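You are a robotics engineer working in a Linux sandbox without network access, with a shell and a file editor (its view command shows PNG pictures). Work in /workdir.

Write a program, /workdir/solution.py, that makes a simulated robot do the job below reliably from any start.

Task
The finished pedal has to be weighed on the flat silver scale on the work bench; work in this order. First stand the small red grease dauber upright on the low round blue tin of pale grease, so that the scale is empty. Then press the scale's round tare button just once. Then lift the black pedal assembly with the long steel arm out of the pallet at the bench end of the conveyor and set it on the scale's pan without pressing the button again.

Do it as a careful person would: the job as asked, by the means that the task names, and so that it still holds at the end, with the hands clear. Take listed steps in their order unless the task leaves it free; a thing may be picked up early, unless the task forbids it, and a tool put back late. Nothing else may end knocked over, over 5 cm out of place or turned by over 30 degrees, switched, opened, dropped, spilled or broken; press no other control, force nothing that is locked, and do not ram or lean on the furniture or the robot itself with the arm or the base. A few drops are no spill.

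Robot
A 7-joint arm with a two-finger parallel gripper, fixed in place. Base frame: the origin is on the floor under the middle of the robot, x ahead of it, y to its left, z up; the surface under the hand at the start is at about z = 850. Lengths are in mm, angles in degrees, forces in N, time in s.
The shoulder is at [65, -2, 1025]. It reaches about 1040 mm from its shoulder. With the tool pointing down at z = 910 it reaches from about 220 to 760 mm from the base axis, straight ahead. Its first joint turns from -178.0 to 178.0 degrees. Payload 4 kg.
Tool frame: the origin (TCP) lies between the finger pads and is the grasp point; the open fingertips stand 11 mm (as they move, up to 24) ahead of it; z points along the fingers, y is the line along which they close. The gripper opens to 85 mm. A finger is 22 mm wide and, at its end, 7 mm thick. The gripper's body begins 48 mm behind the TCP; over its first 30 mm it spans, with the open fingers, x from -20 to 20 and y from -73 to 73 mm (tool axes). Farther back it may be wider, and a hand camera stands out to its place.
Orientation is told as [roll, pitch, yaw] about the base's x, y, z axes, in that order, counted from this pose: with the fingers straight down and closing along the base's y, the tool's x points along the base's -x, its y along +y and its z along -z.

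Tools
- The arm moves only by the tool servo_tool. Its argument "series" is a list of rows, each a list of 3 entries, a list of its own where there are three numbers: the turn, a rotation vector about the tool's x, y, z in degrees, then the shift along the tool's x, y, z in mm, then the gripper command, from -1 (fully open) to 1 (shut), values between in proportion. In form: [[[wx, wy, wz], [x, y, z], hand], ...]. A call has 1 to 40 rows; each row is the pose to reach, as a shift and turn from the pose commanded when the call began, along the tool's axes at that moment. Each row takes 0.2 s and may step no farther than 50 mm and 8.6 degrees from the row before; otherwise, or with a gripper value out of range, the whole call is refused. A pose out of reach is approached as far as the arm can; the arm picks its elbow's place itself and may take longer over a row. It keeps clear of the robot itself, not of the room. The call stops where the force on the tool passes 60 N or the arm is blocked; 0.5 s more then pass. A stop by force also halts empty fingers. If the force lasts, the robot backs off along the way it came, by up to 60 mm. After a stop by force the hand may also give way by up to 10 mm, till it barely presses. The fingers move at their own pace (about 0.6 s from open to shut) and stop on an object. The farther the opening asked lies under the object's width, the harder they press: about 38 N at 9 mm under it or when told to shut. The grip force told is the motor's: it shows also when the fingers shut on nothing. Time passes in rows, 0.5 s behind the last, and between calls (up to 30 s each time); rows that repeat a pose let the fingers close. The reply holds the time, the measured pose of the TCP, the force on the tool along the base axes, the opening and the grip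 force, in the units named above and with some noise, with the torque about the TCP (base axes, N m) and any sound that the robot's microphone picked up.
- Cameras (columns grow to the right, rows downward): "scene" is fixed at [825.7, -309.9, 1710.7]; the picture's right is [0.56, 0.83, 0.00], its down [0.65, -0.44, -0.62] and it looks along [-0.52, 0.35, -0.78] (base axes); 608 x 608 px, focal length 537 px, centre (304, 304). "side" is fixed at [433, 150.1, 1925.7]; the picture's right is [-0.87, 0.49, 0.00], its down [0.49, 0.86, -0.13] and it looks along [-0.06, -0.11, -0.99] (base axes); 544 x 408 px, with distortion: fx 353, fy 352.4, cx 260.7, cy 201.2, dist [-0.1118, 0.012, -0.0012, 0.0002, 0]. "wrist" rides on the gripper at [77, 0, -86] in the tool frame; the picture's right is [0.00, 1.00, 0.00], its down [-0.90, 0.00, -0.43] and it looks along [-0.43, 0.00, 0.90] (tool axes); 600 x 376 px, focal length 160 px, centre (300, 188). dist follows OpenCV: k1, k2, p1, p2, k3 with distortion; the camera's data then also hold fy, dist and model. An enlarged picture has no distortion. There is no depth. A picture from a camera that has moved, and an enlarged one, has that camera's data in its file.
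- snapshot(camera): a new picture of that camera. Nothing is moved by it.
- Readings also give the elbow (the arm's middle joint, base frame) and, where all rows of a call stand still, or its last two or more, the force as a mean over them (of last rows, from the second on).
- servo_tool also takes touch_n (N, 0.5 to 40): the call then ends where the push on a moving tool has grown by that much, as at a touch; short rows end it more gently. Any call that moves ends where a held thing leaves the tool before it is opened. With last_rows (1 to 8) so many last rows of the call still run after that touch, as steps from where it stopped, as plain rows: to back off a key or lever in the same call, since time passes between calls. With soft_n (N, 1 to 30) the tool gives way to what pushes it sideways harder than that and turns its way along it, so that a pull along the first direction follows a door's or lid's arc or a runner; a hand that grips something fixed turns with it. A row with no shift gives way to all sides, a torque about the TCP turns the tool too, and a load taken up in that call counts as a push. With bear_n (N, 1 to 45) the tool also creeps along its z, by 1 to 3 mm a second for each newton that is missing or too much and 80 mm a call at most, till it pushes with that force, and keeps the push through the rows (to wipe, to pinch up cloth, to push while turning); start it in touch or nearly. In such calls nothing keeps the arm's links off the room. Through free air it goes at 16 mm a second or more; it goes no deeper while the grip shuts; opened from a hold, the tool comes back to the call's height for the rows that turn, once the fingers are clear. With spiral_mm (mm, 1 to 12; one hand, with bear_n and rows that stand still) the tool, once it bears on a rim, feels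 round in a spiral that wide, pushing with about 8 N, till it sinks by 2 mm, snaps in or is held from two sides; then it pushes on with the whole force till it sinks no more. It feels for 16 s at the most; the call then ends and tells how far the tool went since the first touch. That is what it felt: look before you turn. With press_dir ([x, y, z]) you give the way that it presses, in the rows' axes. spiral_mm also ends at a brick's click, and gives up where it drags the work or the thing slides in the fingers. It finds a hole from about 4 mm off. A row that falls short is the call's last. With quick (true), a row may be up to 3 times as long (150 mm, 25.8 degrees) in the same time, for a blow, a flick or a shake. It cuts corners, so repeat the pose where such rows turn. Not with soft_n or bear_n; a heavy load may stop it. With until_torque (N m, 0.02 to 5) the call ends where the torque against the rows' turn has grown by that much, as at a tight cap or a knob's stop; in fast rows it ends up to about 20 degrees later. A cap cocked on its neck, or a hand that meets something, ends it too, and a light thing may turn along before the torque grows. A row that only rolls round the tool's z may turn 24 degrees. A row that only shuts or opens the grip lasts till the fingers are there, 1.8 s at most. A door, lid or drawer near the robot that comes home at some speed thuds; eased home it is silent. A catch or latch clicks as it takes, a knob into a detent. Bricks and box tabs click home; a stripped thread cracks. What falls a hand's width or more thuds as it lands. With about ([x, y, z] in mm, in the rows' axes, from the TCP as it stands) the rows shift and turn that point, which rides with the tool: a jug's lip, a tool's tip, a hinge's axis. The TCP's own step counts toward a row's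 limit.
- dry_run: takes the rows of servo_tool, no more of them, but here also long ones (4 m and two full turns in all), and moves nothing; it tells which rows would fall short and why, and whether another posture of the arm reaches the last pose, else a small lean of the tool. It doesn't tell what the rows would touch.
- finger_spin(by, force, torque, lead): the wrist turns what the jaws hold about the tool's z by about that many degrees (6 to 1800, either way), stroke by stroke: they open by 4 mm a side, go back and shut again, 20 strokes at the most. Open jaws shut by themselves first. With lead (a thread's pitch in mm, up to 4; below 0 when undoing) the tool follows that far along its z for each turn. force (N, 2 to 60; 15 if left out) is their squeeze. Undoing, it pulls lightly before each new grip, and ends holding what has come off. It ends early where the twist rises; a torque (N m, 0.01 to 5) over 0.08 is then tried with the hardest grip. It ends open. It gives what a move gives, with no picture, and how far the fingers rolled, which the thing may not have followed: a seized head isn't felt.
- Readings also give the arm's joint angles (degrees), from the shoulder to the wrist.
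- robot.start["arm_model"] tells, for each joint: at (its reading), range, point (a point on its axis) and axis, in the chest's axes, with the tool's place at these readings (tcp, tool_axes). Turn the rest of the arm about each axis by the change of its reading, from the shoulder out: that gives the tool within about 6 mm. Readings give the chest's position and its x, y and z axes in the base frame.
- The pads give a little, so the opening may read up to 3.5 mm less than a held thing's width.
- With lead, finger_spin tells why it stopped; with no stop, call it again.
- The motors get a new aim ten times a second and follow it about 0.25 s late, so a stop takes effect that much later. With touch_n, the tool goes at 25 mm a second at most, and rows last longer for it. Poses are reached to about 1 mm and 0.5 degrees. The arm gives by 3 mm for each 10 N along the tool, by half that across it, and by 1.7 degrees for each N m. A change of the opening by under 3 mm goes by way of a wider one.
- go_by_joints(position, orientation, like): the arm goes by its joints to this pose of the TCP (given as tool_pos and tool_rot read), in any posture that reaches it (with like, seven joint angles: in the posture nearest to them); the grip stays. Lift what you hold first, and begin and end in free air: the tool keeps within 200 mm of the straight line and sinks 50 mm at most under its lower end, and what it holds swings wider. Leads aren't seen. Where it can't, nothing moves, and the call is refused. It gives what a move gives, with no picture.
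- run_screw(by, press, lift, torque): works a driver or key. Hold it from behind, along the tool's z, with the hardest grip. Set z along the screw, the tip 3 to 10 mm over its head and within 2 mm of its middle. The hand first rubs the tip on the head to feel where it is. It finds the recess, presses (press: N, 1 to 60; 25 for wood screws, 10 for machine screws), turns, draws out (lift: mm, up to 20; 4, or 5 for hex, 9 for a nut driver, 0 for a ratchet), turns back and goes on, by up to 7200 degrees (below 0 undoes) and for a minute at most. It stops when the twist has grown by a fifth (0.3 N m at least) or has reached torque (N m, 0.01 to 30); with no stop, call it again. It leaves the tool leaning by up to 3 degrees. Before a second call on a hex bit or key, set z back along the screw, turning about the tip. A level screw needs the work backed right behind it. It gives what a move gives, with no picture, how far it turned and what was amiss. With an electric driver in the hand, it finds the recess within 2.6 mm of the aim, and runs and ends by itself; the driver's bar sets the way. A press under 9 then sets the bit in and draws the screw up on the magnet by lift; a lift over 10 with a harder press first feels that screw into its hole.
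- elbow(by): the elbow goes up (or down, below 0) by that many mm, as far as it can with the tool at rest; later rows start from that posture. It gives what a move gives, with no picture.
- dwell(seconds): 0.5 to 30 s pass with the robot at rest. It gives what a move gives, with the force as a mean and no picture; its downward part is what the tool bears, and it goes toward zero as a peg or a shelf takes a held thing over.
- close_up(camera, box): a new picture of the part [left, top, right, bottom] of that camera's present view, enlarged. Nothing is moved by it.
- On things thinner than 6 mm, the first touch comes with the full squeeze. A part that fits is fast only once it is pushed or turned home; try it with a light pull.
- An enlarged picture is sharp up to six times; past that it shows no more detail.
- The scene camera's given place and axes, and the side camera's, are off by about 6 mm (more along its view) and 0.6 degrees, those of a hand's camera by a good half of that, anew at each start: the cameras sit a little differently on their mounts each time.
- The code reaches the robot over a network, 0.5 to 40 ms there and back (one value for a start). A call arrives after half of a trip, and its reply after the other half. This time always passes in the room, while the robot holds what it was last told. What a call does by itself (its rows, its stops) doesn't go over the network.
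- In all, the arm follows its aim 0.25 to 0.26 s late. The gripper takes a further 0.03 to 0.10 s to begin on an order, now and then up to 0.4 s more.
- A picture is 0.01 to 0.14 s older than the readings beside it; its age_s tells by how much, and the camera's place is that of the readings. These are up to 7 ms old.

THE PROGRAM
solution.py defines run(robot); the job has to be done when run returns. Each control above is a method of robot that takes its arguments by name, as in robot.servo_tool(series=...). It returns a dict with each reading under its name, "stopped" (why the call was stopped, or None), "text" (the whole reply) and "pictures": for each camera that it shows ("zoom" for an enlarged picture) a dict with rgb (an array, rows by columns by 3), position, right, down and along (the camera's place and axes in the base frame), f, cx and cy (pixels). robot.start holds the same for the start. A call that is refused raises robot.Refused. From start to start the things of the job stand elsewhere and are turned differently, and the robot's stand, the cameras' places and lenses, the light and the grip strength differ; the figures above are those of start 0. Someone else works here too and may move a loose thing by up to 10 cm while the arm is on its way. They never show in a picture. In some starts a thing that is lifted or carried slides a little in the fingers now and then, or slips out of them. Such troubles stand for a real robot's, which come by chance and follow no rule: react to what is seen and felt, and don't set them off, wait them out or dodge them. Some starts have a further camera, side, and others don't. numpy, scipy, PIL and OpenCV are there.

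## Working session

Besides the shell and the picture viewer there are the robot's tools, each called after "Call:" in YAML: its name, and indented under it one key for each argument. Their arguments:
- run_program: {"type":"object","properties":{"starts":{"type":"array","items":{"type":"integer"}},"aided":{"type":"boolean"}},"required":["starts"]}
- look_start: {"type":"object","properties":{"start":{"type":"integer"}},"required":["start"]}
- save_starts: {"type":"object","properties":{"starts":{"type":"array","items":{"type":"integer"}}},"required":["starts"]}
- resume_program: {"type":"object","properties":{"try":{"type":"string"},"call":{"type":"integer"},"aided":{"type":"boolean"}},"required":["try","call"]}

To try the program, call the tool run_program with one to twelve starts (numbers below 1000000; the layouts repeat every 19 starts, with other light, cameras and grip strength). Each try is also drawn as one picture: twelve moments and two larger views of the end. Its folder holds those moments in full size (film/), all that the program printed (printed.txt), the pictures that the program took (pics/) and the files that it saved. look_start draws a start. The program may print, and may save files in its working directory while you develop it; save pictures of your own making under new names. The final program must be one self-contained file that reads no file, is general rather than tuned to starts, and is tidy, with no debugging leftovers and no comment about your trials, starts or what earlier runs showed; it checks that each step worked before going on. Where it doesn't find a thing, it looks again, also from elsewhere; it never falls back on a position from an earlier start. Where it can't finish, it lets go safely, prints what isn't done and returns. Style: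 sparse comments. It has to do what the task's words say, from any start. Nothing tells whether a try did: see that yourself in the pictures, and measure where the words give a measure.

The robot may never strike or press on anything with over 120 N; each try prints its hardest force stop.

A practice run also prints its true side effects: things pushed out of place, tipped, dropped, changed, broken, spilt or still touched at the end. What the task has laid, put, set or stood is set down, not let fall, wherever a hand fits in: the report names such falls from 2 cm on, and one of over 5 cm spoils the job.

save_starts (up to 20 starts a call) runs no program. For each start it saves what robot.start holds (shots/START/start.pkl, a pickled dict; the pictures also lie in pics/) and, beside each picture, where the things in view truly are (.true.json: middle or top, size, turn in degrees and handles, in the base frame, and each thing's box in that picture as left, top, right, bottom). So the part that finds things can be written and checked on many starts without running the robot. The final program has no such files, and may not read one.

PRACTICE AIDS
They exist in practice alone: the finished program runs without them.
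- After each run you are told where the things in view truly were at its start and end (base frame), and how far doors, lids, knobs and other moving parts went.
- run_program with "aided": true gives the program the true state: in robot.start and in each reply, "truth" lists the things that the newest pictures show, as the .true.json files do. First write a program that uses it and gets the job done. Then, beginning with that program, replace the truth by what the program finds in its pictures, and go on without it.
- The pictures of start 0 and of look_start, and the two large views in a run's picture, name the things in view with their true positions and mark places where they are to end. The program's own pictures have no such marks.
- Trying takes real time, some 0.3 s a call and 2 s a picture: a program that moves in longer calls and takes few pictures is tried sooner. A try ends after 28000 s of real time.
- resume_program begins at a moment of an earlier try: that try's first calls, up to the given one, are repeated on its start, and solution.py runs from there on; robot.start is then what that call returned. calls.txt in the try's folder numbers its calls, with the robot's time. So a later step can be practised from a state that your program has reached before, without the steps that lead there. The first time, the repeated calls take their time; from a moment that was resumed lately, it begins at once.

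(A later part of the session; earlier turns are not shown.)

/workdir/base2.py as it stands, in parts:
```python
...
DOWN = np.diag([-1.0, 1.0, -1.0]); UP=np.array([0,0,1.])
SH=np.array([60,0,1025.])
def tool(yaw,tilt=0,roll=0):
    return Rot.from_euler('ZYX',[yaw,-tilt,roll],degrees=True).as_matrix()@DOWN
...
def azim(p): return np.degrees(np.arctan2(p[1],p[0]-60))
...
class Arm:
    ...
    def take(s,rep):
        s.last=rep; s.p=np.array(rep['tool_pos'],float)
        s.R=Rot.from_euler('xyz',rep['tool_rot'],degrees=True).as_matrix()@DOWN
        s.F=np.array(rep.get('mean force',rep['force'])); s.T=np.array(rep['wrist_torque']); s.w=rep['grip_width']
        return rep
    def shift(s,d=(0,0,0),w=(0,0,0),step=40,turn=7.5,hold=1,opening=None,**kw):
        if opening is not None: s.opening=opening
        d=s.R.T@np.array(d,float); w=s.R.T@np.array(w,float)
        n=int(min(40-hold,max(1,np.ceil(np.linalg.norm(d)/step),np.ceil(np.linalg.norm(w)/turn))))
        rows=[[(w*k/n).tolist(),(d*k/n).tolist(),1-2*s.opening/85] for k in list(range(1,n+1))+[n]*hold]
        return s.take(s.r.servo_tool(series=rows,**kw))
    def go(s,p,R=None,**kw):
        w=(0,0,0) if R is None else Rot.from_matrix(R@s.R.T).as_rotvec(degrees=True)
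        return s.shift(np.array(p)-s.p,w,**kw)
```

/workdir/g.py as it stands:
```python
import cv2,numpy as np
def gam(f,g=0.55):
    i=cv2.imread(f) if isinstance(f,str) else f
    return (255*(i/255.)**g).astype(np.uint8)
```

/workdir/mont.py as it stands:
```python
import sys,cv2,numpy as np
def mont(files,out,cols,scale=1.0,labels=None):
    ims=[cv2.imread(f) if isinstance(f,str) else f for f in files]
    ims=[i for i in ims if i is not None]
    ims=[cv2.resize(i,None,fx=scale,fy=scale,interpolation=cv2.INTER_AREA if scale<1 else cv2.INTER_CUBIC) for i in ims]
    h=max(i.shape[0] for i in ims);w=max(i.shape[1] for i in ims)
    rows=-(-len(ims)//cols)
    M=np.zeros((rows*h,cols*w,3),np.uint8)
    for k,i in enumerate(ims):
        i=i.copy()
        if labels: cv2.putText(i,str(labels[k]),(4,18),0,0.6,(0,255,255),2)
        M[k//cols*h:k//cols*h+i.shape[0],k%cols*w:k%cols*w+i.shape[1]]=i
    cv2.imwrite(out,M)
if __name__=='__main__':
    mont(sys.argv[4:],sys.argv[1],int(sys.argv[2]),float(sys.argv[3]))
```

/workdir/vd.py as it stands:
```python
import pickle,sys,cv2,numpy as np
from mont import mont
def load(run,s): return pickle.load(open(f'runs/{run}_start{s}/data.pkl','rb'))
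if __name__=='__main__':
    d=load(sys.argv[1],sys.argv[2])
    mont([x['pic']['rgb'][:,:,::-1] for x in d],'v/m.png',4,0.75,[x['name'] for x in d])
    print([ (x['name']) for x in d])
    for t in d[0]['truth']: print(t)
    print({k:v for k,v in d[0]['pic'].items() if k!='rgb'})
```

View /workdir/runs/015_start35/film.png

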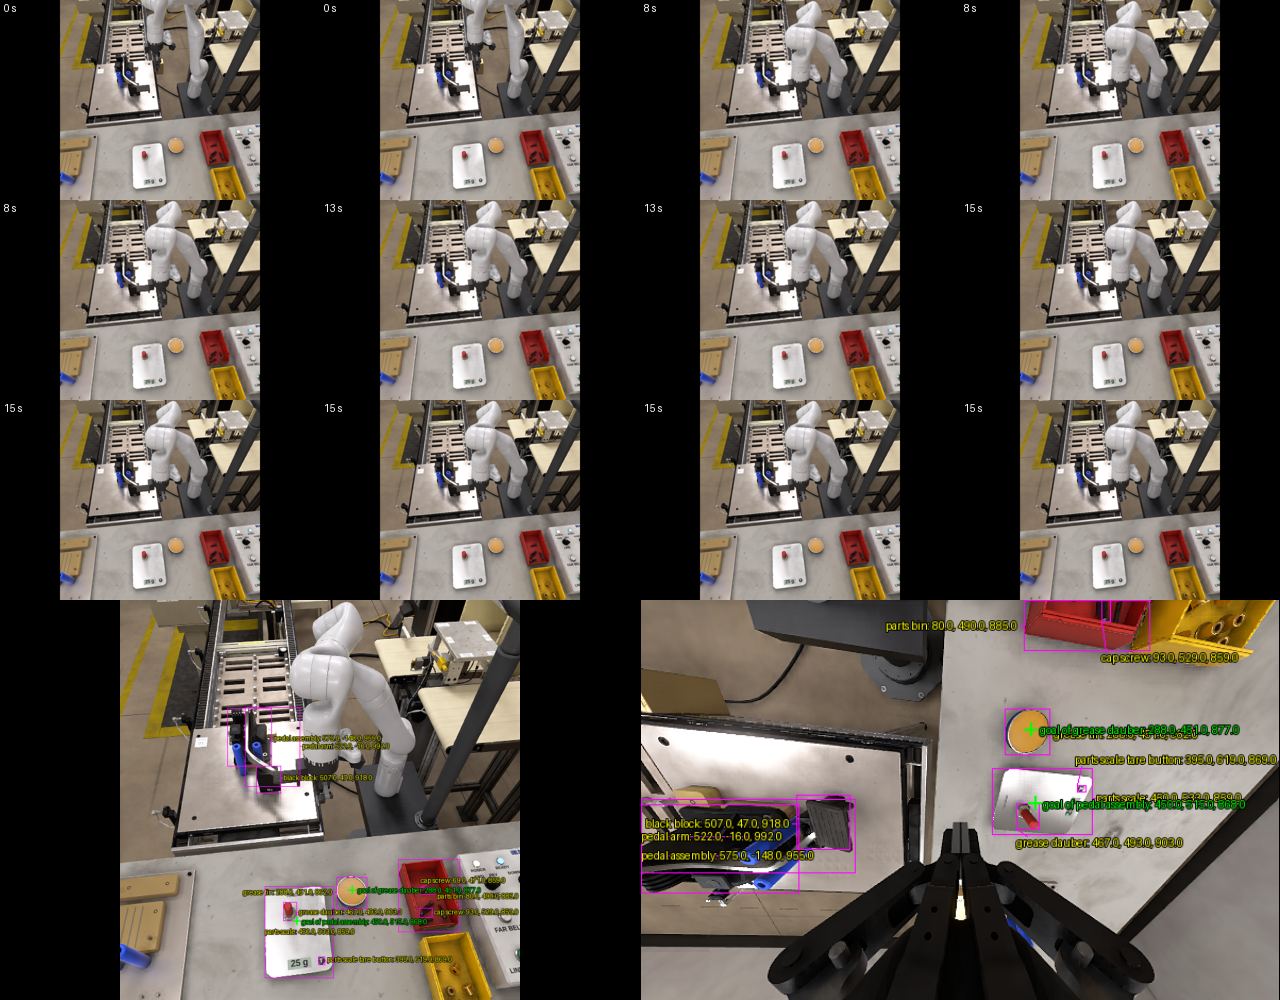

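Call:
resume_program:
  try: "015_start30"
  call: 44
  aided: true

```text
start 30: the program ran to its end; ended at 113 s after 17 calls; force stops 0; side effects: pedal arm is still touched; picture: runs/016_start30/film.png
truly, at the start (base frame, mm): grease dauber middle [540.0, 428.0, 903.0], turned -152.0 degrees; grease tin middle [290.0, 371.0, 862.0], turned -168.0 degrees; parts scale tare button middle [499.0, 566.0, 869.0], slid to -0.0 (shut 0.0, open 2.0); pedal assembly middle [575.0, -98.0, 955.0], turned 180.0 degrees; parts scale pan top [554.0, 462.0, 868.0], turned 180.0 degrees; parts bin middle [80.0, 540.0, 885.0], turned -180.0 degrees; cap screw middle [69.0, 521.0, 859.0], turned 98.0 degrees; cap screw middle [115.0, 541.0, 859.0], turned -12.0 degrees; line direction switch middle [-75.0, 550.0, 947.0], turned to -40.0 degrees (shut -40.0, open 40.0); cap screw middle [81.0, 564.0, 859.0], turned 112.0 degrees; cap screw middle [92.0, 579.0, 859.0], turned -70.0 degrees; cap screw middle [97.0, 603.0, 859.0], turned -82.0 degrees; cap screw middle [46.0, 583.0, 859.0], turned 4.0 degrees; far belt button middle [-75.0, 635.0, 943.0], slid to -0.0 (shut 0.0, open 4.0); ram switch middle [-170.0, 550.0, 947.0], turned to -40.0 degrees (shut -40.0, open 40.0)
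truly, at the end (base frame, mm): grease dauber middle [293.0, 372.0, 909.0], turned -135.0 degrees; grease tin middle [290.0, 371.0, 862.0], turned -168.0 degrees; parts scale tare button middle [499.0, 566.0, 869.0], slid to -0.0 (shut 0.0, open 2.0); pedal assembly middle [521.0, 452.0, 940.0], turned 140.0 degrees; parts scale pan top [554.0, 462.0, 868.0], turned 180.0 degrees; pedal arm middle [569.0, 588.0, 964.0], turned to -0.0 degrees (shut 0.0, open 13.0); parts scale middle [554.0, 480.0, 859.0], turned 180.0 degrees; black block middle [507.0, 97.0, 918.0], turned 180.0 degrees
truly, parts that move: parts scale tare button slides from 0 (shut) to 2 (open) mm: -0 at the start, -0 to 1.3 on the way, -0 at the end; line direction switch turns from -40 (shut) to 40 (open) degrees: -40 at the start, -40 to -40 on the way, -40 at the end; far belt button slides from 0 (shut) to 4 (open) mm: -0 at the start, -0 to -0 on the way, -0 at the end; ram switch turns from -40 (shut) to 40 (open) degrees: -40 at the start, -40 to -40 on the way, -40 at the end; pedal arm turns from 0 (shut) to 13 (open) degrees: -0 at the start, -0 to -0 on the way, -0 at the end
```

```bash
cd /workdir && cat $(ls -d runs/* | tail -1)/log.txt | cut -c1-190; cat > exp.py <<'E'
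def run(robot):
    a=Arm(robot); L=open('log.txt','w',buffering=1)
    def lg(n,r):
        odd=[l[:200] for l in r['text'].split('\n') if l.startswith(('heard','stopped','out of'))]
        print(n,r['t'],a.p,r['tool_rot'],a.F.round(1),r['joint angles'],r['elbow'],odd or '',file=L); return r
    lg('start',robot.start)
    lg('survey',a.go([360,400,1130.],tool(10,0)))
    lg('up',a.shift([0,0,20]))
    lg('j',a.take(robot.go_by_joints(position=[360,400,1130],orientation=[0,0,10],like=[53,20,0,70,0,90,137])))
E
cat base2.py exp.py > solution.py
```

```text
near 613 [ 491.   435.2 1040.3] [-0.3  0.9 -0.1] [ -0.    0.2 -14.6] [51.3, 37.2, 25.8, 58.8, -28.7, 80.5, 61.9] [223.1, 195.9, 1359.5] 
out 625 [ 499.2  444.2 1040.4] [-0.3  0.9 -0.1] [  0.1   0.1 -14.4] [51.6, 39.3, 27.7, 55.3, -30.4, 82.4, 61.8] [233.7, 205.9, 1350.2] 
out 635 [ 506.7  451.  1038.9] [-0.3  0.9 -0.1] [  0.1   0.2 -14.6] [50.8, 41.0, 27.4, 52.3, -30.8, 83.6, 61.1] [238.4, 210.0, 1339.1] 
out 646 [ 514.3  459.1 1039.2] [-0.3  0.9 -0.1] [  0.1   0.  -14.4] [50.1, 42.9, 27.1, 48.7, -31.2, 85.1, 60.2] [249.7, 216.3, 1330.4] 
out 655 [ 520.3  465.9 1039.6] [-0.3  0.9 -0.1] [  0.   -0.2 -14.5] [49.4, 44.5, 26.8, 45.3, -31.5, 86.5, 59.2] [258.6, 220.3, 1321.1] 
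out 665 [ 528.   472.  1038.7] [-0.3  0.9 -0.1] [  0.    0.  -14.6] [48.5, 46.4, 26.6, 41.6, -31.9, 88.0, 58.3] [265.4, 228.1, 1312.2] 
out 675 [ 535.7  479.1 1038.9] [-0.4  1.  -0. ] [  0.    0.1 -14.4] [47.5, 48.5, 26.2, 37.0, -32.4, 90.0, 57.1] [278.7, 230.3, 1300.4] 
out 685 [ 541.9  486.3 1040.2] [-0.3  0.9 -0.1] [  0.1  -0.1 -14.2] [46.6, 50.7, 25.9, 32.2, -32.8, 92.2, 55.6] [291.2, 233.5, 1289.7] 
out 695 [549.8 492.4 965.1] [-4.2  4.  -0.1] [  0.1   0.  -13.6] [45.8, 58.3, 24.7, 29.1, -32.1, 92.0, 54.7] [315.0, 253.3, 1244.4] ['stopped in row 7: the arm was blocked; the co']
in 635 [507.5 450.9 965.6] [-4.5  4.4 -0.1] [ -0.6   0.2 -11.6] [50.8, 47.2, 27.3, 53.4, -31.3, 81.9, 61.8] [262.9, 238.5, 1310.6] 
near 653 [ 518.1  464.7 1038.3] [-4.6  4.7 -0.1] [  0.2   0.  -14.4] [47.0, 50.3, 26.0, 32.5, -31.4, 97.6, 54.4] [286.6, 233.6, 1289.9] 
turn 652 [ 518.3  464.4 1039. ] [ -2.4   5.9 -39.8] [ -0.   -0.3 -14.4] [56.3, 44.2, 36.9, 48.0, -32.8, 85.2, 19.9] [226.9, 245.1, 1323.5] 
out 662 [ 524.7  471.1 1038.7] [ -2.4   5.9 -39.8] [ -0.    0.2 -14.6] [55.3, 45.8, 36.6, 44.5, -33.3, 86.6, 18.9] [239.1, 244.8, 1316.6] 
out 672 [ 531.9  478.6 1039.6] [ -2.4   5.9 -39.8] [  0.3   0.2 -14.5] [54.1, 47.7, 36.2, 40.2, -33.9, 88.4, 17.7] [250.1, 250.0, 1306.2] 
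out 683 [ 539.4  485.8 1038.9] [ -2.4   5.9 -39.8] [  0.2   0.1 -14.5] [52.7, 49.8, 35.7, 35.7, -34.4, 90.3, 16.4] [262.3, 252.8, 1292.3] 
out 693 [ 547.6  492.1 1038.2] [ -2.7   6.  -39.8] [ -0.    0.1 -14.3] [50.8, 52.4, 35.2, 29.6, -35.2, 93.1, 14.7] [276.1, 257.1, 1279.9] 
out 702 [553.7 499.  967.5] [ -8.6   7.  -40. ] [ -0.2  -0.  -12. ] [49.2, 61.2, 33.9, 22.0, -34.2, 96.1, 11.9] [306.6, 276.6, 1222.9] ['stopped in row 8: the arm was blocked; the co']
```

Call:
resume_program:
  try: "015_start35"
  call: 1
  aided: true

```text
start 35: the program ran to its end; ended at 15 s after 3 calls; force stops 0; side effects: none; picture: runs/017_start35/film.png
truly, at the start (base frame, mm): grease dauber middle [467.0, 493.0, 903.0], turned -152.0 degrees; grease tin middle [288.0, 451.0, 862.0], turned -148.0 degrees; parts scale tare button middle [395.0, 619.0, 869.0], slid to -0.0 (shut 0.0, open 2.0); pedal assembly middle [575.0, -148.0, 955.0], turned 180.0 degrees; parts scale pan top [450.0, 515.0, 868.0], turned 180.0 degrees; pedal arm middle [522.0, -16.0, 992.0], turned to -0.0 degrees (shut 0.0, open 13.0); black block middle [507.0, 47.0, 918.0], turned 180.0 degrees; fixture pallet middle [585.0, -50.0, 921.0], turned 180.0 degrees
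truly, at the end (base frame, mm): grease dauber middle [467.0, 493.0, 903.0], turned -152.0 degrees; grease tin middle [288.0, 451.0, 862.0], turned -148.0 degrees; parts scale tare button middle [395.0, 619.0, 869.0], slid to -0.0 (shut 0.0, open 2.0); pedal assembly middle [575.0, -148.0, 955.0], turned 180.0 degrees; parts scale pan top [450.0, 515.0, 868.0], turned 180.0 degrees; parts scale middle [450.0, 533.0, 859.0], turned 180.0 degrees; parts bin middle [80.0, 490.0, 885.0], turned 180.0 degrees; cap screw middle [93.0, 529.0, 859.0], turned -70.0 degrees; cap screw middle [98.0, 553.0, 859.0], turned -82.0 degrees; cap screw middle [69.0, 471.0, 859.0], turned 98.0 degrees; cap screw middle [82.0, 514.0, 859.0], turned 112.0 degrees; cap screw middle [46.0, 533.0, 859.0], turned 4.0 degrees; black block middle [507.0, 47.0, 918.0], turned 180.0 degrees
truly, parts that move: parts scale tare button slides from 0 (shut) to 2 (open) mm: -0 at the start, -0 to -0 on the way, -0 at the end; pedal arm turns from 0 (shut) to 13 (open) degrees: -0 at the start, -0 to -0 on the way, -0 at the end
```

```bash
cd /workdir && cat $(ls -d runs/* | tail -1)/log.txt; python3 -c "
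import pickle
for i in range(20):
    s=pickle.load(open(f'shots/{i}/start.pkl','rb')); print(i,s['joint angles'],s['tool_pos'])"
```

```text
start 1.0 [ 359.3  112.1 1190.2] [0.0, -0.1, -0.1] [-0.   0.1 -0. ] [123.9, -18.7, 77.1, 80.3, 18.7, 103.3, 136.9] [142.5, -100.5, 1425.7] 
survey 7.7 [ 359.   309.6 1146.7] [2.6, -1.1, 6.9] [ 0.2 -0.2 -1.2] [176.5, -32.4, 92.9, 73.1, 33.3, 99.9, 112.1] [279.5, -0.8, 1382.0] ['stopped in row 9: the arm was blocked; the commanded pose is now the measured one']
up 8.4 [ 359.1  309.6 1146.7] [2.6, -1.1, 6.9] [ 0.1 -0.2 -0.5] [176.5, -32.4, 92.9, 73.1, 33.3, 99.9, 112.1] [278.6, -0.9, 1385.4] ['out of reach, approached as far as the arm can: row 1 (row 1: joint 1 at its end (1 is at the shoulder); short by 20.0 mm and 0.0 degrees)']
j 14.6 [ 360.2  400.7 1130. ] [-0.2, 0.0, 10.2] [-0.2 -0.6  0.3] [52.9, 26.7, -0.4, 56.2, 0.4, 97.2, 136.9] [177.3, 145.6, 1401.9] 
0 [71.4, 5.3, -0.3, 85.8, 0.0, 88.9, 108.3] [169.8, 335.4, 1128.3]
1 [121.0, -18.3, 76.8, 82.2, 18.2, 101.5, 138.9] [362.0, 104.2, 1181.5]
2 [10.4, 14.9, -24.4, 65.3, 6.2, 101.0, 147.1] [420.2, 186.4, 1183.4]
3 [26.3, 1.8, -1.2, 77.9, 0.0, 100.3, 152.6] [345.3, 149.2, 1192.0]
4 [30.4, 2.6, -0.8, 73.4, 0.0, 104.0, 148.8] [336.4, 168.4, 1212.1]
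5 [-0.6, 12.5, -36.3, 75.8, 7.3, 94.1, 145.5] [401.5, 175.4, 1150.2]
6 [66.5, 4.8, -1.5, 84.2, 0.1, 91.0, 112.0] [191.0, 324.1, 1140.0]
7 [82.2, 7.0, 0.9, 75.2, -0.1, 97.8, 98.6] [112.7, 358.9, 1175.5]
8 [-12.3, 18.2, -48.7, 81.7, 13.6, 86.2, 144.1] [432.9, 154.7, 1096.9]
9 [119.6, -21.5, 74.3, 84.4, 21.0, 100.9, 137.6] [365.8, 88.3, 1171.0]
10 [76.3, 5.3, 10.8, 73.5, -1.0, 101.3, 114.3] [195.3, 321.4, 1196.0]
11 [6.6, 16.9, -30.7, 79.5, 8.6, 85.9, 143.1] [426.2, 200.8, 1097.1]
12 [129.9, -38.9, 82.5, 85.2, 39.0, 98.4, 137.2] [459.5, 22.9, 1097.1]
13 [69.6, 5.4, 0.6, 76.6, -0.1, 98.0, 111.0] [184.1, 327.9, 1178.0]
14 [91.6, 8.3, -1.5, 84.2, 0.2, 87.5, 86.9] [40.0, 374.1, 1118.3]
15 [46.7, 3.3, 0.3, 75.1, 0.0, 101.6, 133.6] [288.1, 241.8, 1198.4]
16 [40.2, 14.3, -1.4, 65.9, 0.3, 99.8, 138.5] [370.2, 272.5, 1176.8]
17 [49.9, 2.9, -0.4, 85.4, 0.0, 91.7, 129.6] [272.9, 259.2, 1144.8]
18 [115.2, -30.3, 69.1, 92.0, 28.5, 98.6, 135.5] [374.5, 37.9, 1131.5]
19 [-1.0, 17.5, -43.2, 81.2, 11.9, 85.9, 138.3] [411.9, 204.5, 1097.1]
```

```bash
cd /workdir && cat > tq.py <<'E'
exec(open('base2.py').read())
def torque(p,R,load=1.46):
    p=np.array(p,float); z=R[:,2]; w=p-309.5*z; d=w-SH; L=np.linalg.norm(d)
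    if L>732: return 99
    u=d/L; n=UP-u*u[2]; n/=np.linalg.norm(n); c=(420**2+L*L-314**2)/(2*L)
    e=SH+c*u+np.sqrt(420**2-c*c)*n
    pts=[(1.16,SH+(e-SH)*.24),(1.16,SH+(e-SH)*.78),(.93,e+(w-e)*.24),(.68,e+(w-e)*.86),(.68,w+45*z),(.5,w+140*z),(1.1,w+230*z),(load,p+[-12,0,0])]
    m=sum(k*(x-SH) for k,x in pts)[:2]; h=(e-SH)[:2]; 
    return 9.81e-3*m@h/np.linalg.norm(h)
if __name__=='__main__':
  for p,y in [((541.9,486.3,1040),-90),((549.8,492.4,1040),-90),((547.6,492.1,1038),-130),((553.7,499,1038),-130),((547,494,1010),-90),((493,547,1010),-90),((493,521,1010),-90),((600,394,1010),-90),((618,-144,1060),-90),((618,-144,1140),-90),((540,-144,1140),-90),((618,-94,1060),-90)]:
    print(p,y,round(torque(p,tool(y,-15)),2))
  for pan in [(618,412),(607,412),(554,462),(500,515),(400,613),(575,412),(607,362)]:
    print(pan,[[round(torque([pan[0]+dx-7,pan[1]+dy+54,985],tool(-90,-t)),1) for t in (15,20,25,30)] for dx,dy in [(0,-22),(-15,-35),(-25,-45)]])
E
python3 tq.py
```

```text
(541.9, 486.3, 1040) -90 35.52
(549.8, 492.4, 1040) -90 36.2
(547.6, 492.1, 1038) -130 35.09
(553.7, 499, 1038) -130 35.7
(547, 494, 1010) -90 36.05
(493, 547, 1010) -90 36.09
(493, 521, 1010) -90 34.83
(600, 394, 1010) -90 34.8
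(618, -144, 1060) -90 31.53
(618, -144, 1140) -90 32.2
(540, -144, 1140) -90 26.92
(618, -94, 1060) -90 30.58
(618, 412) [[np.float64(37.2), np.float64(36.6), np.float64(36.0), np.float64(35.5)], [np.float64(35.9), np.float64(35.3), np.float64(34.8), np.float64(34.3)], [np.float64(35.0), np.float64(34.5), np.float64(34.0), np.float64(33.5)]]
(607, 412) [[np.float64(36.6), np.float64(36.0), np.float64(35.5), np.float64(35.0)], [np.float64(35.4), np.float64(34.8), np.float64(34.3), np.float64(33.8)], [np.float64(34.5), np.float64(33.9), np.float64(33.4), np.float64(32.9)]]
(554, 462) [[np.float64(36.0), np.float64(35.4), np.float64(34.8), np.float64(34.2)], [np.float64(34.8), np.float64(34.2), np.float64(33.6), np.float64(33.0)], [np.float64(33.9), np.float64(33.3), np.float64(32.7), np.float64(32.2)]]
(500, 515) [[np.float64(36.1), np.float64(35.4), np.float64(34.7), np.float64(34.1)], [np.float64(34.8), np.float64(34.1), np.float64(33.5), np.float64(32.9)], [np.float64(34.0), np.float64(33.3), np.float64(32.6), np.float64(32.0)]]
(400, 613) [[np.float64(37.6), np.float64(36.7), np.float64(35.9), np.float64(35.2)], [np.float64(36.4), np.float64(35.6), np.float64(34.8), np.float64(34.1)], [np.float64(35.5), np.float64(34.7), np.float64(34.0), np.float64(33.3)]]
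(575, 412) [[np.float64(35.0), np.float64(34.4), np.float64(33.9), np.float64(33.4)], [np.float64(33.8), np.float64(33.2), np.float64(32.7), np.float64(32.2)], [np.float64(32.9), np.float64(32.3), np.float64(31.8), np.float64(31.3)]]
(607, 362) [[np.float64(34.8), np.float64(34.3), np.float64(33.8), np.float64(33.4)], [np.float64(33.6), np.float64(33.1), np.float64(32.6), np.float64(32.2)], [np.float64(32.7), np.float64(32.2), np.float64(31.8), np.float64(31.4)]]
```

```bash
cd /workdir && grep -h "^press" runs/01[35]_start*/log.txt | awk '{c=($0~/click/); print c, $0}' | cut -c1-110 | sort | awk '{n[$1]++} END{for(k in n) print "click",k,n[k]}'; cat > cols.py <<'E'
import pickle,glob,numpy as np,cv2
def proj(pic,X):
    d=np.asarray(X,float)-pic['position']; z=d@pic['along']
    return np.stack([pic['cx']+pic['f']*(d@pic['right'])/z-.5,pic['cy']+pic['f']*(d@pic['down'])/z-.5],-1)
def val(pic,X):
    u=np.round(proj(pic,X)).astype(int); h,w=pic['rgb'].shape[:2]
    if not(1<u[0]<w-2 and 1<u[1]<h-2): return None
    return pic['rgb'][u[1]-1:u[1]+2,u[0]-1:u[0]+2].reshape(-1,3).mean(0)
S={}
for f in sorted(glob.glob('runs/01[035]_start*/data.pkl')):
    for x in pickle.load(open(f,'rb')):
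        T={t['name']:t for t in x['truth']}; p=x['pic']
        def add(n,X):
            v=val(p,X)
            if v is not None: S.setdefault(n,[]).append(v)
        if x['name']=='survey':
            add('grease',np.array(T['grease tin']['centre'])+[0,0,11])
            add('bench',np.array(T['grease tin']['centre'])+[0,70,-12])
        if x['name']=='dauber_near':
            add('dauber side',np.array(T['grease dauber']['centre'])+[0,0,5]); add('dauber top',np.array(T['grease dauber']['centre'])+[0,0,35])
        if x['name']=='pedal_far':
            P=np.array(T['pedal assembly']['centre']); add('post',P+[-46,115,52]); add('black',P+[-55,30,-50]); add('black2',P+[30,0,48]); add('pallet',P+[110,50,-85])
for n,v in S.items():
    v=np.array(v); hsv=cv2.cvtColor(v.astype(np.float32)[None]/255,cv2.COLOR_RGB2HSV)[0]
    print(n,len(v),'rgb',np.median(v,0).round(),'H',np.percentile((hsv[:,0]+60)%360-60,[0,10,50,90,100]).round(),'S',np.percentile(hsv[:,1],[0,10,50,90,100]).round(2),'V',np.percentile(hsv[:,2],[0,10,50,90,100]).round(2))
E
python3 cols.py; python3 - <<'E'
import pickle,numpy as np,glob
from mont import mont
ims=[];lab=[]
for f in sorted(glob.glob('runs/01[35]_start*/data.pkl'))[::2]:
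    for x in pickle.load(open(f,'rb')):
        if x['name'] in('scale_far',): ims.append(x['pic']['rgb'][:,:,::-1].copy());lab.append(f[5:17])
mont(ims,'v/m.png',4,0.75,lab)
E
```

```text
click 1 22
grease 36 rgb [219. 163.  61.] H [35. 36. 39. 41. 43.] S [0.48 0.51 0.72 0.81 0.83] V [0.7  0.75 0.86 0.99 1.  ]
bench 36 rgb [178. 166. 151.] H [25. 30. 39. 48. 99.] S [0.04 0.06 0.15 0.23 0.43] V [0.46 0.59 0.7  0.83 1.  ]
dauber side 41 rgb [91. 25. 19.] H [2. 3. 5. 6. 7.] S [0.68 0.71 0.81 0.85 0.86] V [0.2  0.29 0.36 0.47 0.66]
dauber top 41 rgb [167.  65.  55.] H [-1.  1.  3.  5. 51.] S [0.1  0.58 0.66 0.74 0.77] V [0.46 0.52 0.66 0.74 0.85]
post 34 rgb [ 39.  66. 162.] H [225. 225. 227. 232. 234.] S [0.62 0.66 0.72 0.81 0.87] V [0.18 0.24 0.64 0.83 1.  ]
black 34 rgb [34. 30. 27.] H [  8.  19.  27.  38. 283.] S [0.02 0.05 0.2  0.37 0.54] V [0.06 0.08 0.13 0.18 0.2 ]
black2 34 rgb [35. 34. 31.] H [-12.   7.  29. 199. 287.] S [0.01 0.03 0.11 0.29 0.58] V [0.03 0.05 0.14 0.19 0.2 ]
pallet 34 rgb [188. 179. 164.] H [28. 30. 35. 44. 69.] S [0.03 0.08 0.16 0.24 0.31] V [0.61 0.67 0.74 0.86 0.87]
```

View /workdir/v/m.png

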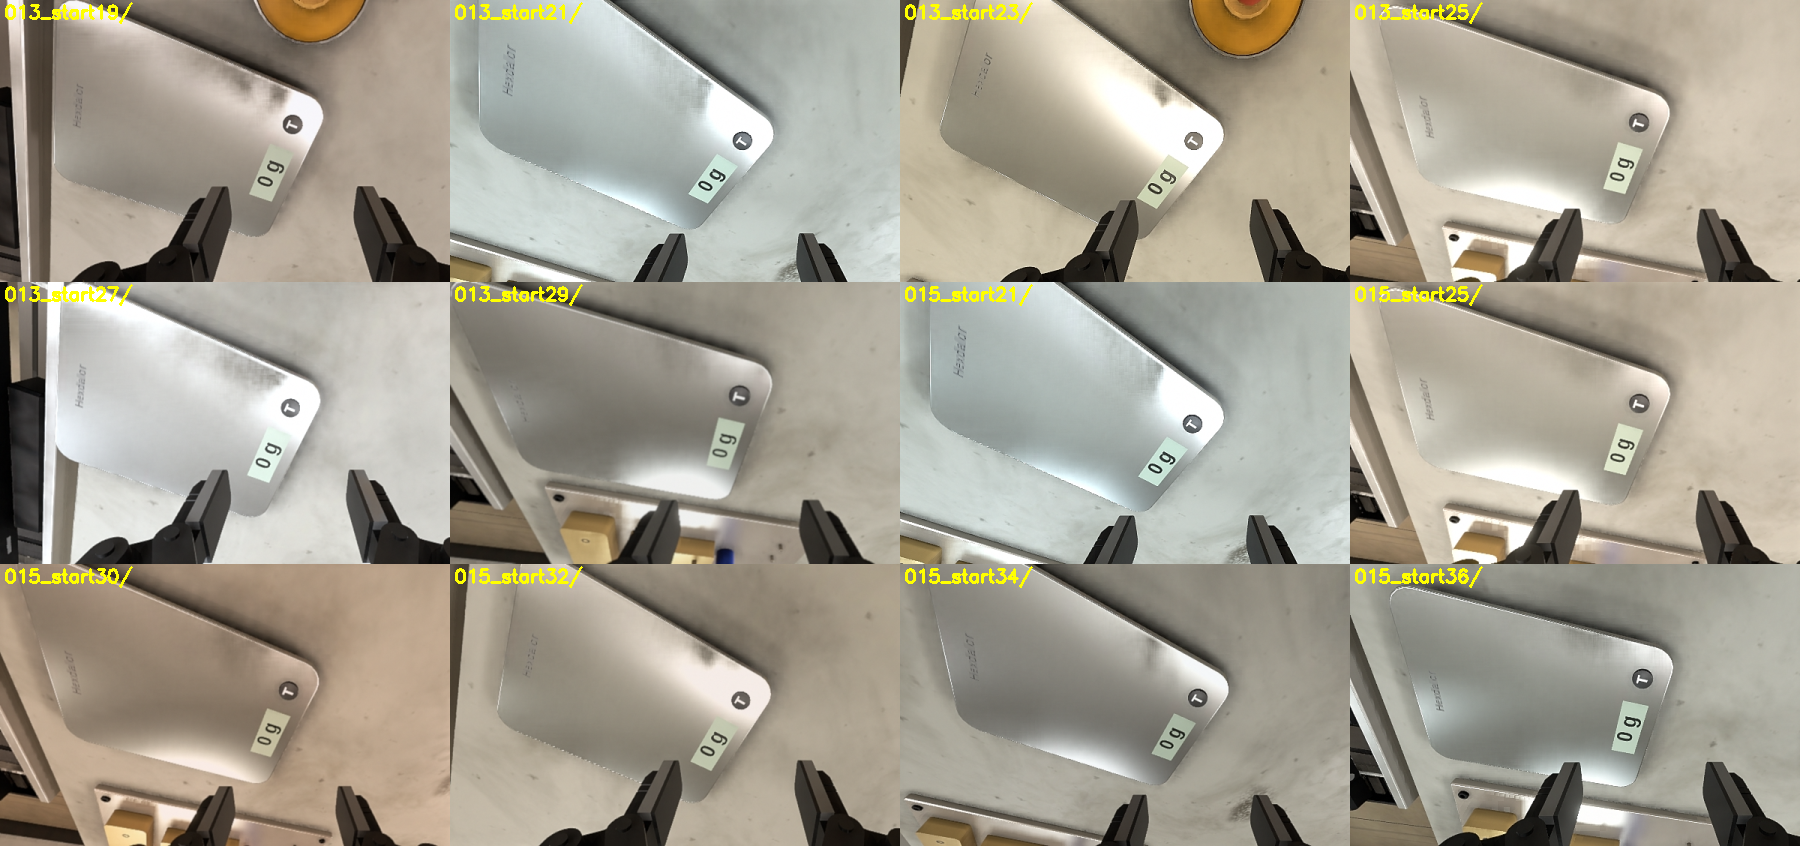

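```bash
cd /workdir && cat > avg.py <<'E'
import pickle,glob,numpy as np,cv2
from cols import proj
from mont import mont
def ortho(pic,c,z,half,res):
    g=np.arange(-half,half+res/2,res); X=np.stack(np.broadcast_arrays(c[0]+g[None,:],c[1]-g[:,None],z),-1)
    uv=proj(pic,X).astype(np.float32); return cv2.remap(pic['rgb'],uv[...,0],uv[...,1],cv2.INTER_LINEAR)
A=[];B=[];G=[];Pp=[];Pq=[]
for f in sorted(glob.glob('runs/01[35]_start*/data.pkl')):
    for x in pickle.load(open(f,'rb')):
        T={t['name']:t for t in x['truth']}
        if x['name']=='scale_far':
            c=np.array(T['parts scale tare button']['centre'])+[40,-20,0]; A.append(ortho(x['pic'],c,868,75,.25))
        if x['name']=='survey':
            c=np.array(T['grease tin']['centre']); G.append(ortho(x['pic'],c,874,75,.25))
        if x['name']=='pedal_far':
            c=np.array(T['pedal assembly']['centre']); Pp.append(ortho(x['pic'],c,905,150,.5)); Pq.append(ortho(x['pic'],c,1003,150,.5))
def grid(i,step):
    i=np.ascontiguousarray(i.astype(np.uint8)[:,:,::-1])
    for k in range(0,601,step):
        for l in range(0,601,step): cv2.circle(i,(k,l),1,(0,0,255),-1)
    return i
gm=lambda i:255*(i/255.)**.55
mont([grid(np.median(A,0),40),grid(np.median(G,0),40),grid(gm(np.median(Pp,0)),40),grid(gm(np.median(Pq,0)),40)],'v/m.png',2,1.2)
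E
sed -i 's/^S={}/if __name__!="__main__": glob=type("g",(),{"glob":staticmethod(lambda p:[])})\nS={}/' cols.py; python3 avg.py
```

```text
(no output)
```

View /workdir/v/m.png

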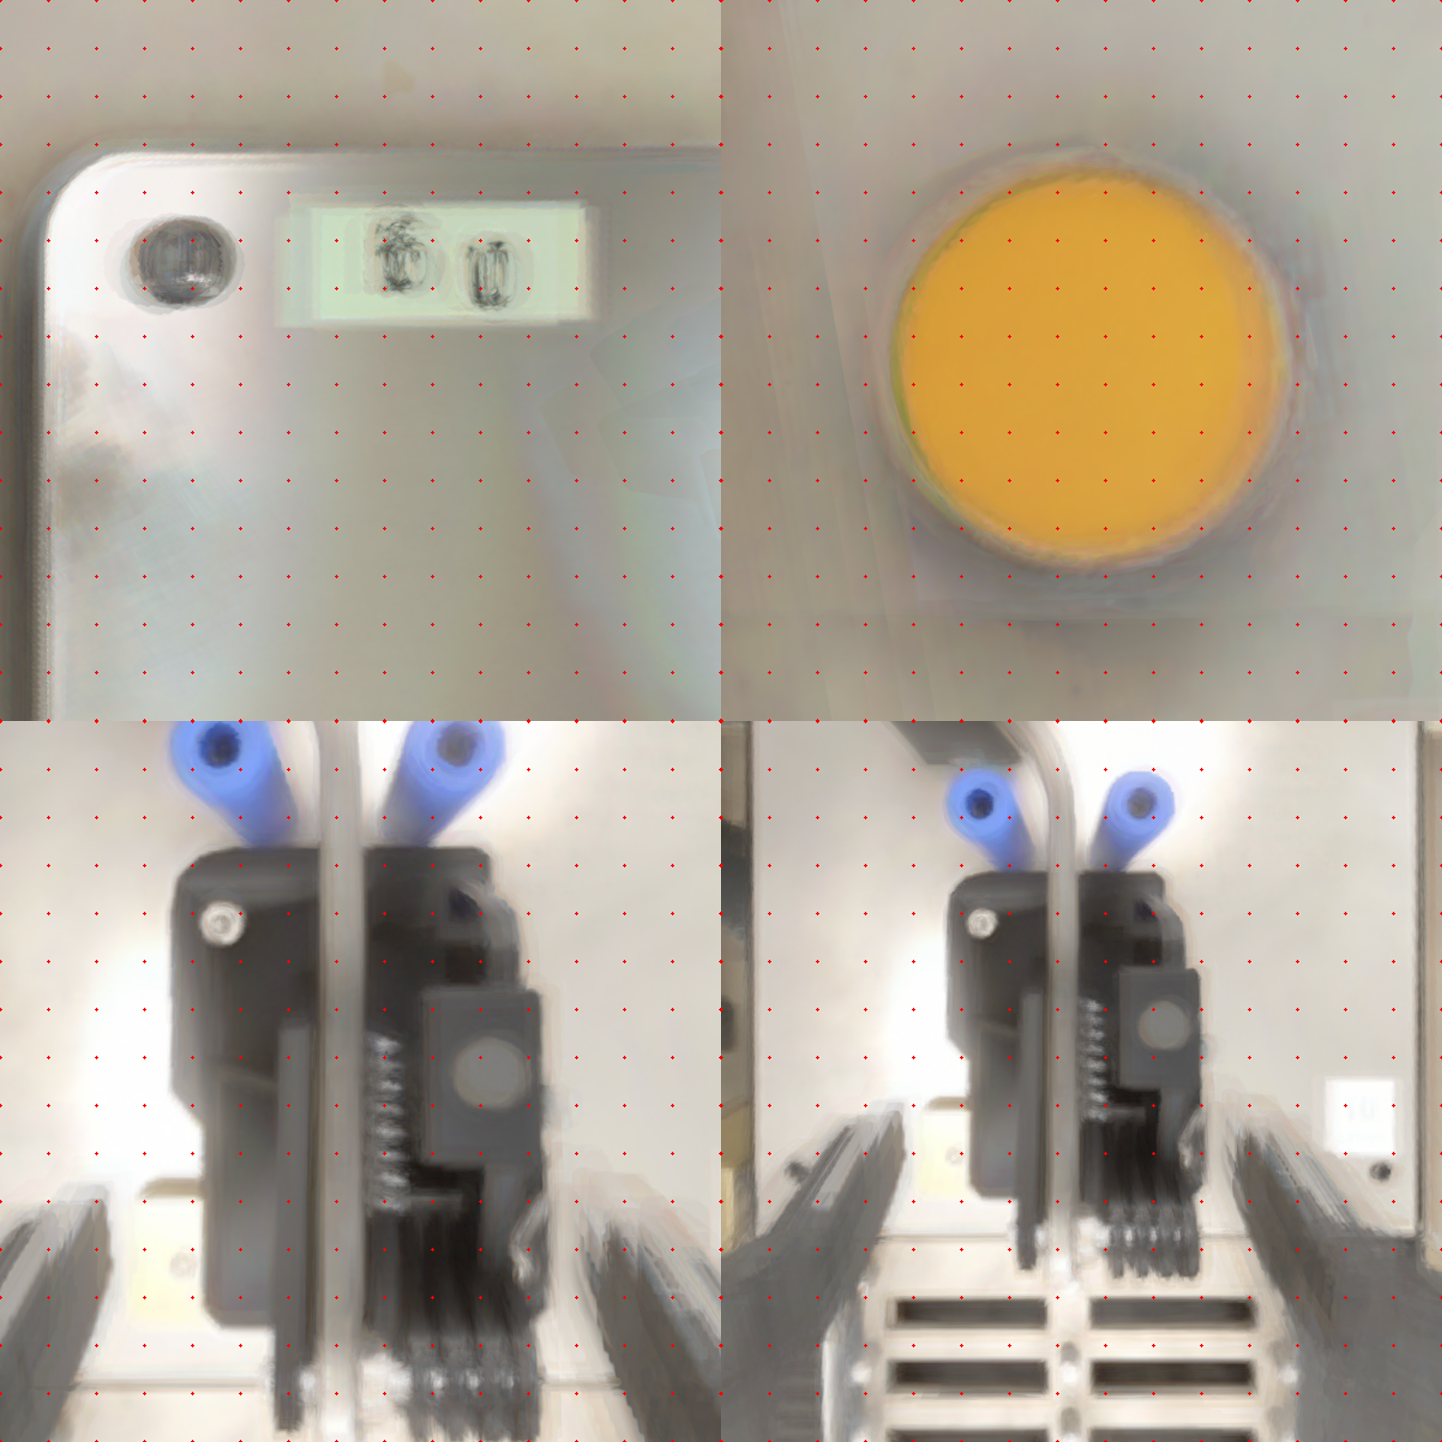

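```bash
cd /workdir && cat > exp.py <<'E'
def run(robot):
    a=Arm(robot); data=[]; L=open('log.txt','w',buffering=1)
    def shot(name,box=None):
        r=robot.snapshot(camera='wrist') if box is None else robot.close_up(camera='wrist',box=box)
        data.append(dict(name=name,pic=list(r['pictures'].values())[0],truth=r.get('truth'),p=a.p.copy(),R=a.R.copy(),w=a.w))
        pickle.dump(data,open('data.pkl','wb')); return {t['name']:t for t in r['truth']}
    def lg(n,r):
        odd=[l[:100] for l in r['text'].split('\n') if l.startswith(('heard','stopped','out of'))]
        print(n,r['t'],a.p,a.w,r['joint angles'],odd or '',file=L); return r
    def joints(p,R):
        az=azim(p); e=Rot.from_matrix(R@DOWN).as_euler('xyz',degrees=True)
        q7=(180-az+e[2]+180)%360-180
        lg('j',a.take(robot.go_by_joints(position=list(map(float,p)),orientation=e.tolist(),like=[az,25,0,60,0,95,q7])))
    a.go([a.p[0],a.p[1],max(a.p[2],1150)])
    joints([360,400,1150],tool(10)); T=shot('survey')
    D=np.array(T['grease dauber']['centre']); S=np.array(T['parts scale pan']['top'])
    R=tool(azim(D)-30)
    a.go(D+[0,0,100],R); a.go(D+[0,0,20],step=15); a.shift(opening=0,hold=3); a.shift([0,0,40])
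    a.go([S[0]-150,S[1]+20,920],step=15); a.shift(w=50*a.R[:,1]); a.shift([0,0,-10]); a.shift(opening=85,hold=5); a.shift([0,0,100]); 
    X=np.array([S[0]-150,S[1]+20,860])
    for k,(yaw,h) in enumerate([(20,250),(20,130),(-40,130),(-90,100)]):
        lg('v',a.go(X+[0,0,h],tool(yaw))); shot('lying',[150,60,450,248] if k else None)
    a.go([a.p[0],a.p[1],1150])
    joints([480,-50,1150],tool(-90,-25)); T=shot('pedal'); P=np.array(T['pedal assembly']['centre'])
    for off,yaw,tilt in [((0,0,160),-90,-25),((0,60,110),-90,-25),((-110,0,130),-90,-25),((70,0,120),-90,-25),((0,-110,130),-90,-25),((0,130,130),-90,0),((0,-150,110),-90,-35),((-60,0,150),-135,-10),((-40,0,130),-180,-25),((-150,-20,100),-180,-35),((30,0,110),-180,-25),((0,0,130),-40,0),((60,60,110),-40,0)]:
        lg('v',a.go(P+off,tool(yaw,tilt))); shot('pedal')
E
cat base2.py exp.py > solution.py
```

```text
(no output)
```

Call:
run_program:
  starts: [40]
  aided: true

```text
start 40: the program ran to its end; ended at 60 s after 49 calls; force stops 0; side effects: dauber tipped; picture: runs/018_start40/film.png
truly, at the start (base frame, mm): grease dauber middle [430.0, 470.0, 903.0], turned 155.0 degrees; grease tin middle [175.0, 419.0, 862.0], turned 109.0 degrees; parts scale tare button middle [345.0, 638.0, 869.0], slid to -0.0 (shut 0.0, open 2.0); pedal assembly middle [525.0, -98.0, 955.0], turned 180.0 degrees; parts scale pan top [400.0, 534.0, 868.0], turned 180.0 degrees; black block middle [457.0, 97.0, 918.0], turned 180.0 degrees; pedal arm middle [472.0, 34.0, 992.0], turned to -0.0 degrees (shut 0.0, open 13.0); parts scale middle [400.0, 552.0, 859.0], turned 180.0 degrees
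truly, at the end (base frame, mm): grease dauber middle [267.0, 562.0, 865.0], turned 106.0 degrees; grease tin middle [175.0, 419.0, 862.0], turned 109.0 degrees; parts scale tare button middle [345.0, 638.0, 869.0], slid to -0.0 (shut 0.0, open 2.0); pedal assembly middle [525.0, -98.0, 955.0], turned 180.0 degrees; parts scale pan top [400.0, 534.0, 868.0], turned 180.0 degrees; pedal arm middle [472.0, 34.0, 992.0], turned to -0.0 degrees (shut 0.0, open 13.0); fixture pallet middle [535.0, 0.0, 921.0], turned 180.0 degrees; black block middle [457.0, 97.0, 918.0], turned 180.0 degrees
truly, parts that move: parts scale tare button slides from 0 (shut) to 2 (open) mm: -0 at the start, -0 to -0 on the way, -0 at the end; pedal arm turns from 0 (shut) to 13 (open) degrees: -0 at the start, -0 to -0 on the way, -0 at the end
```

```bash
cd /workdir && cat runs/018_start40/log.txt | cut -c1-200; python3 - <<'E'
from vd import load
from mont import mont
from g import gam
d=load('018',40)
mont([gam(x['pic']['rgb'][:,:,::-1].copy(),.75) for x in d[1:]],'v/m.png',3,1,[f"{i+1}" for i,x in enumerate(d[1:])])
print([t for t in d[3]['truth'] if 'dauber' in t['name']])
E
```

```text
j 2.3 [ 359.3  400.2 1150. ] 85.3 [52.1, 27.4, -1.8, 51.4, 0.9, 101.5, 136.4] 
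v 21.0 [ 246.9  552.9 1110.5] 84.9 [62.1, 44.4, -33.7, 32.8, 23.9, 106.5, 119.5] 
v 22.5 [250.7 553.1 988.9] 84.9 [56.3, 44.7, -34.3, 56.9, 23.4, 84.3, 115.1] 
v 24.9 [251.3 556.2 990.2] 84.9 [61.6, 43.2, -21.6, 55.5, 14.5, 83.9, 60.9] 
v 27.0 [248.8 553.7 959.7] 84.9 [66.0, 41.9, -10.7, 61.6, 7.2, 76.8, 14.2] 
j 34.5 [ 480.1  -49.8 1150. ] 84.9 [-24.8, 20.1, -2.2, 68.1, -22.6, 101.2, 110.2] 
v 35.8 [ 525.5  -99.6 1114.6] 84.9 [-27.3, 29.0, -1.4, 60.7, -22.2, 100.7, 113.6] 
v 37.0 [ 523.2  -36.  1065.5] 84.9 [-21.9, 26.2, -3.2, 74.2, -22.1, 88.6, 111.3] 
v 38.5 [ 416.3  -98.7 1087.7] 84.9 [-33.7, 15.9, -0.9, 85.4, -20.7, 92.6, 124.6] 
v 40.3 [ 592.4  -97.  1069.4] 84.9 [-24.5, 39.2, -2.8, 51.1, -21.5, 99.1, 110.2] 
v 41.9 [ 525.  -210.2 1086.3] 84.9 [-37.5, 38.5, -2.4, 49.2, -19.6, 106.2, 122.0] 
v 44.0 [ 526.5   33.9 1087. ] 84.9 [1.1, 21.7, -4.8, 71.9, 2.0, 86.5, 84.8] 
v 46.4 [ 524.6 -249.4 1060.7] 84.9 [-44.0, 49.0, -3.6, 38.9, -25.7, 114.4, 124.8] 
v 48.6 [ 466.5  -98.4 1104.7] 84.9 [-13.6, 10.6, 8.6, 84.7, -10.9, 80.7, 68.3] 
v 50.8 [ 482.   -97.7 1086.6] 84.9 [-9.6, 0.1, 9.2, 104.4, -9.9, 52.1, 23.2] 
v 52.1 [ 370.9 -118.6 1059.4] 84.9 [-12.2, -17.6, 21.1, 127.9, -19.5, 40.7, 45.8] 
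v 54.1 [ 561.7  -95.1 1062.7] 84.9 [-5.8, 11.1, 10.3, 96.4, -10.7, 48.8, 20.9] 
v 58.6 [ 521.9 -100.3 1083. ] 84.9 [-20.5, 23.1, -12.7, 71.2, 4.6, 86.4, 148.4] 
v 60.0 [ 584.8  -36.9 1064.9] 84.9 [-9.9, 30.9, -11.0, 61.9, 5.6, 87.8, 140.1] 
[{'name': 'grease dauber', 'centre': [267.0, 562.0, 865.0], 'size': [36.0, 36.0, 70.0], 'yaw': 106.0, 'tilt': 97, 'foot_top_z': [836.0, 895.0]}]
```

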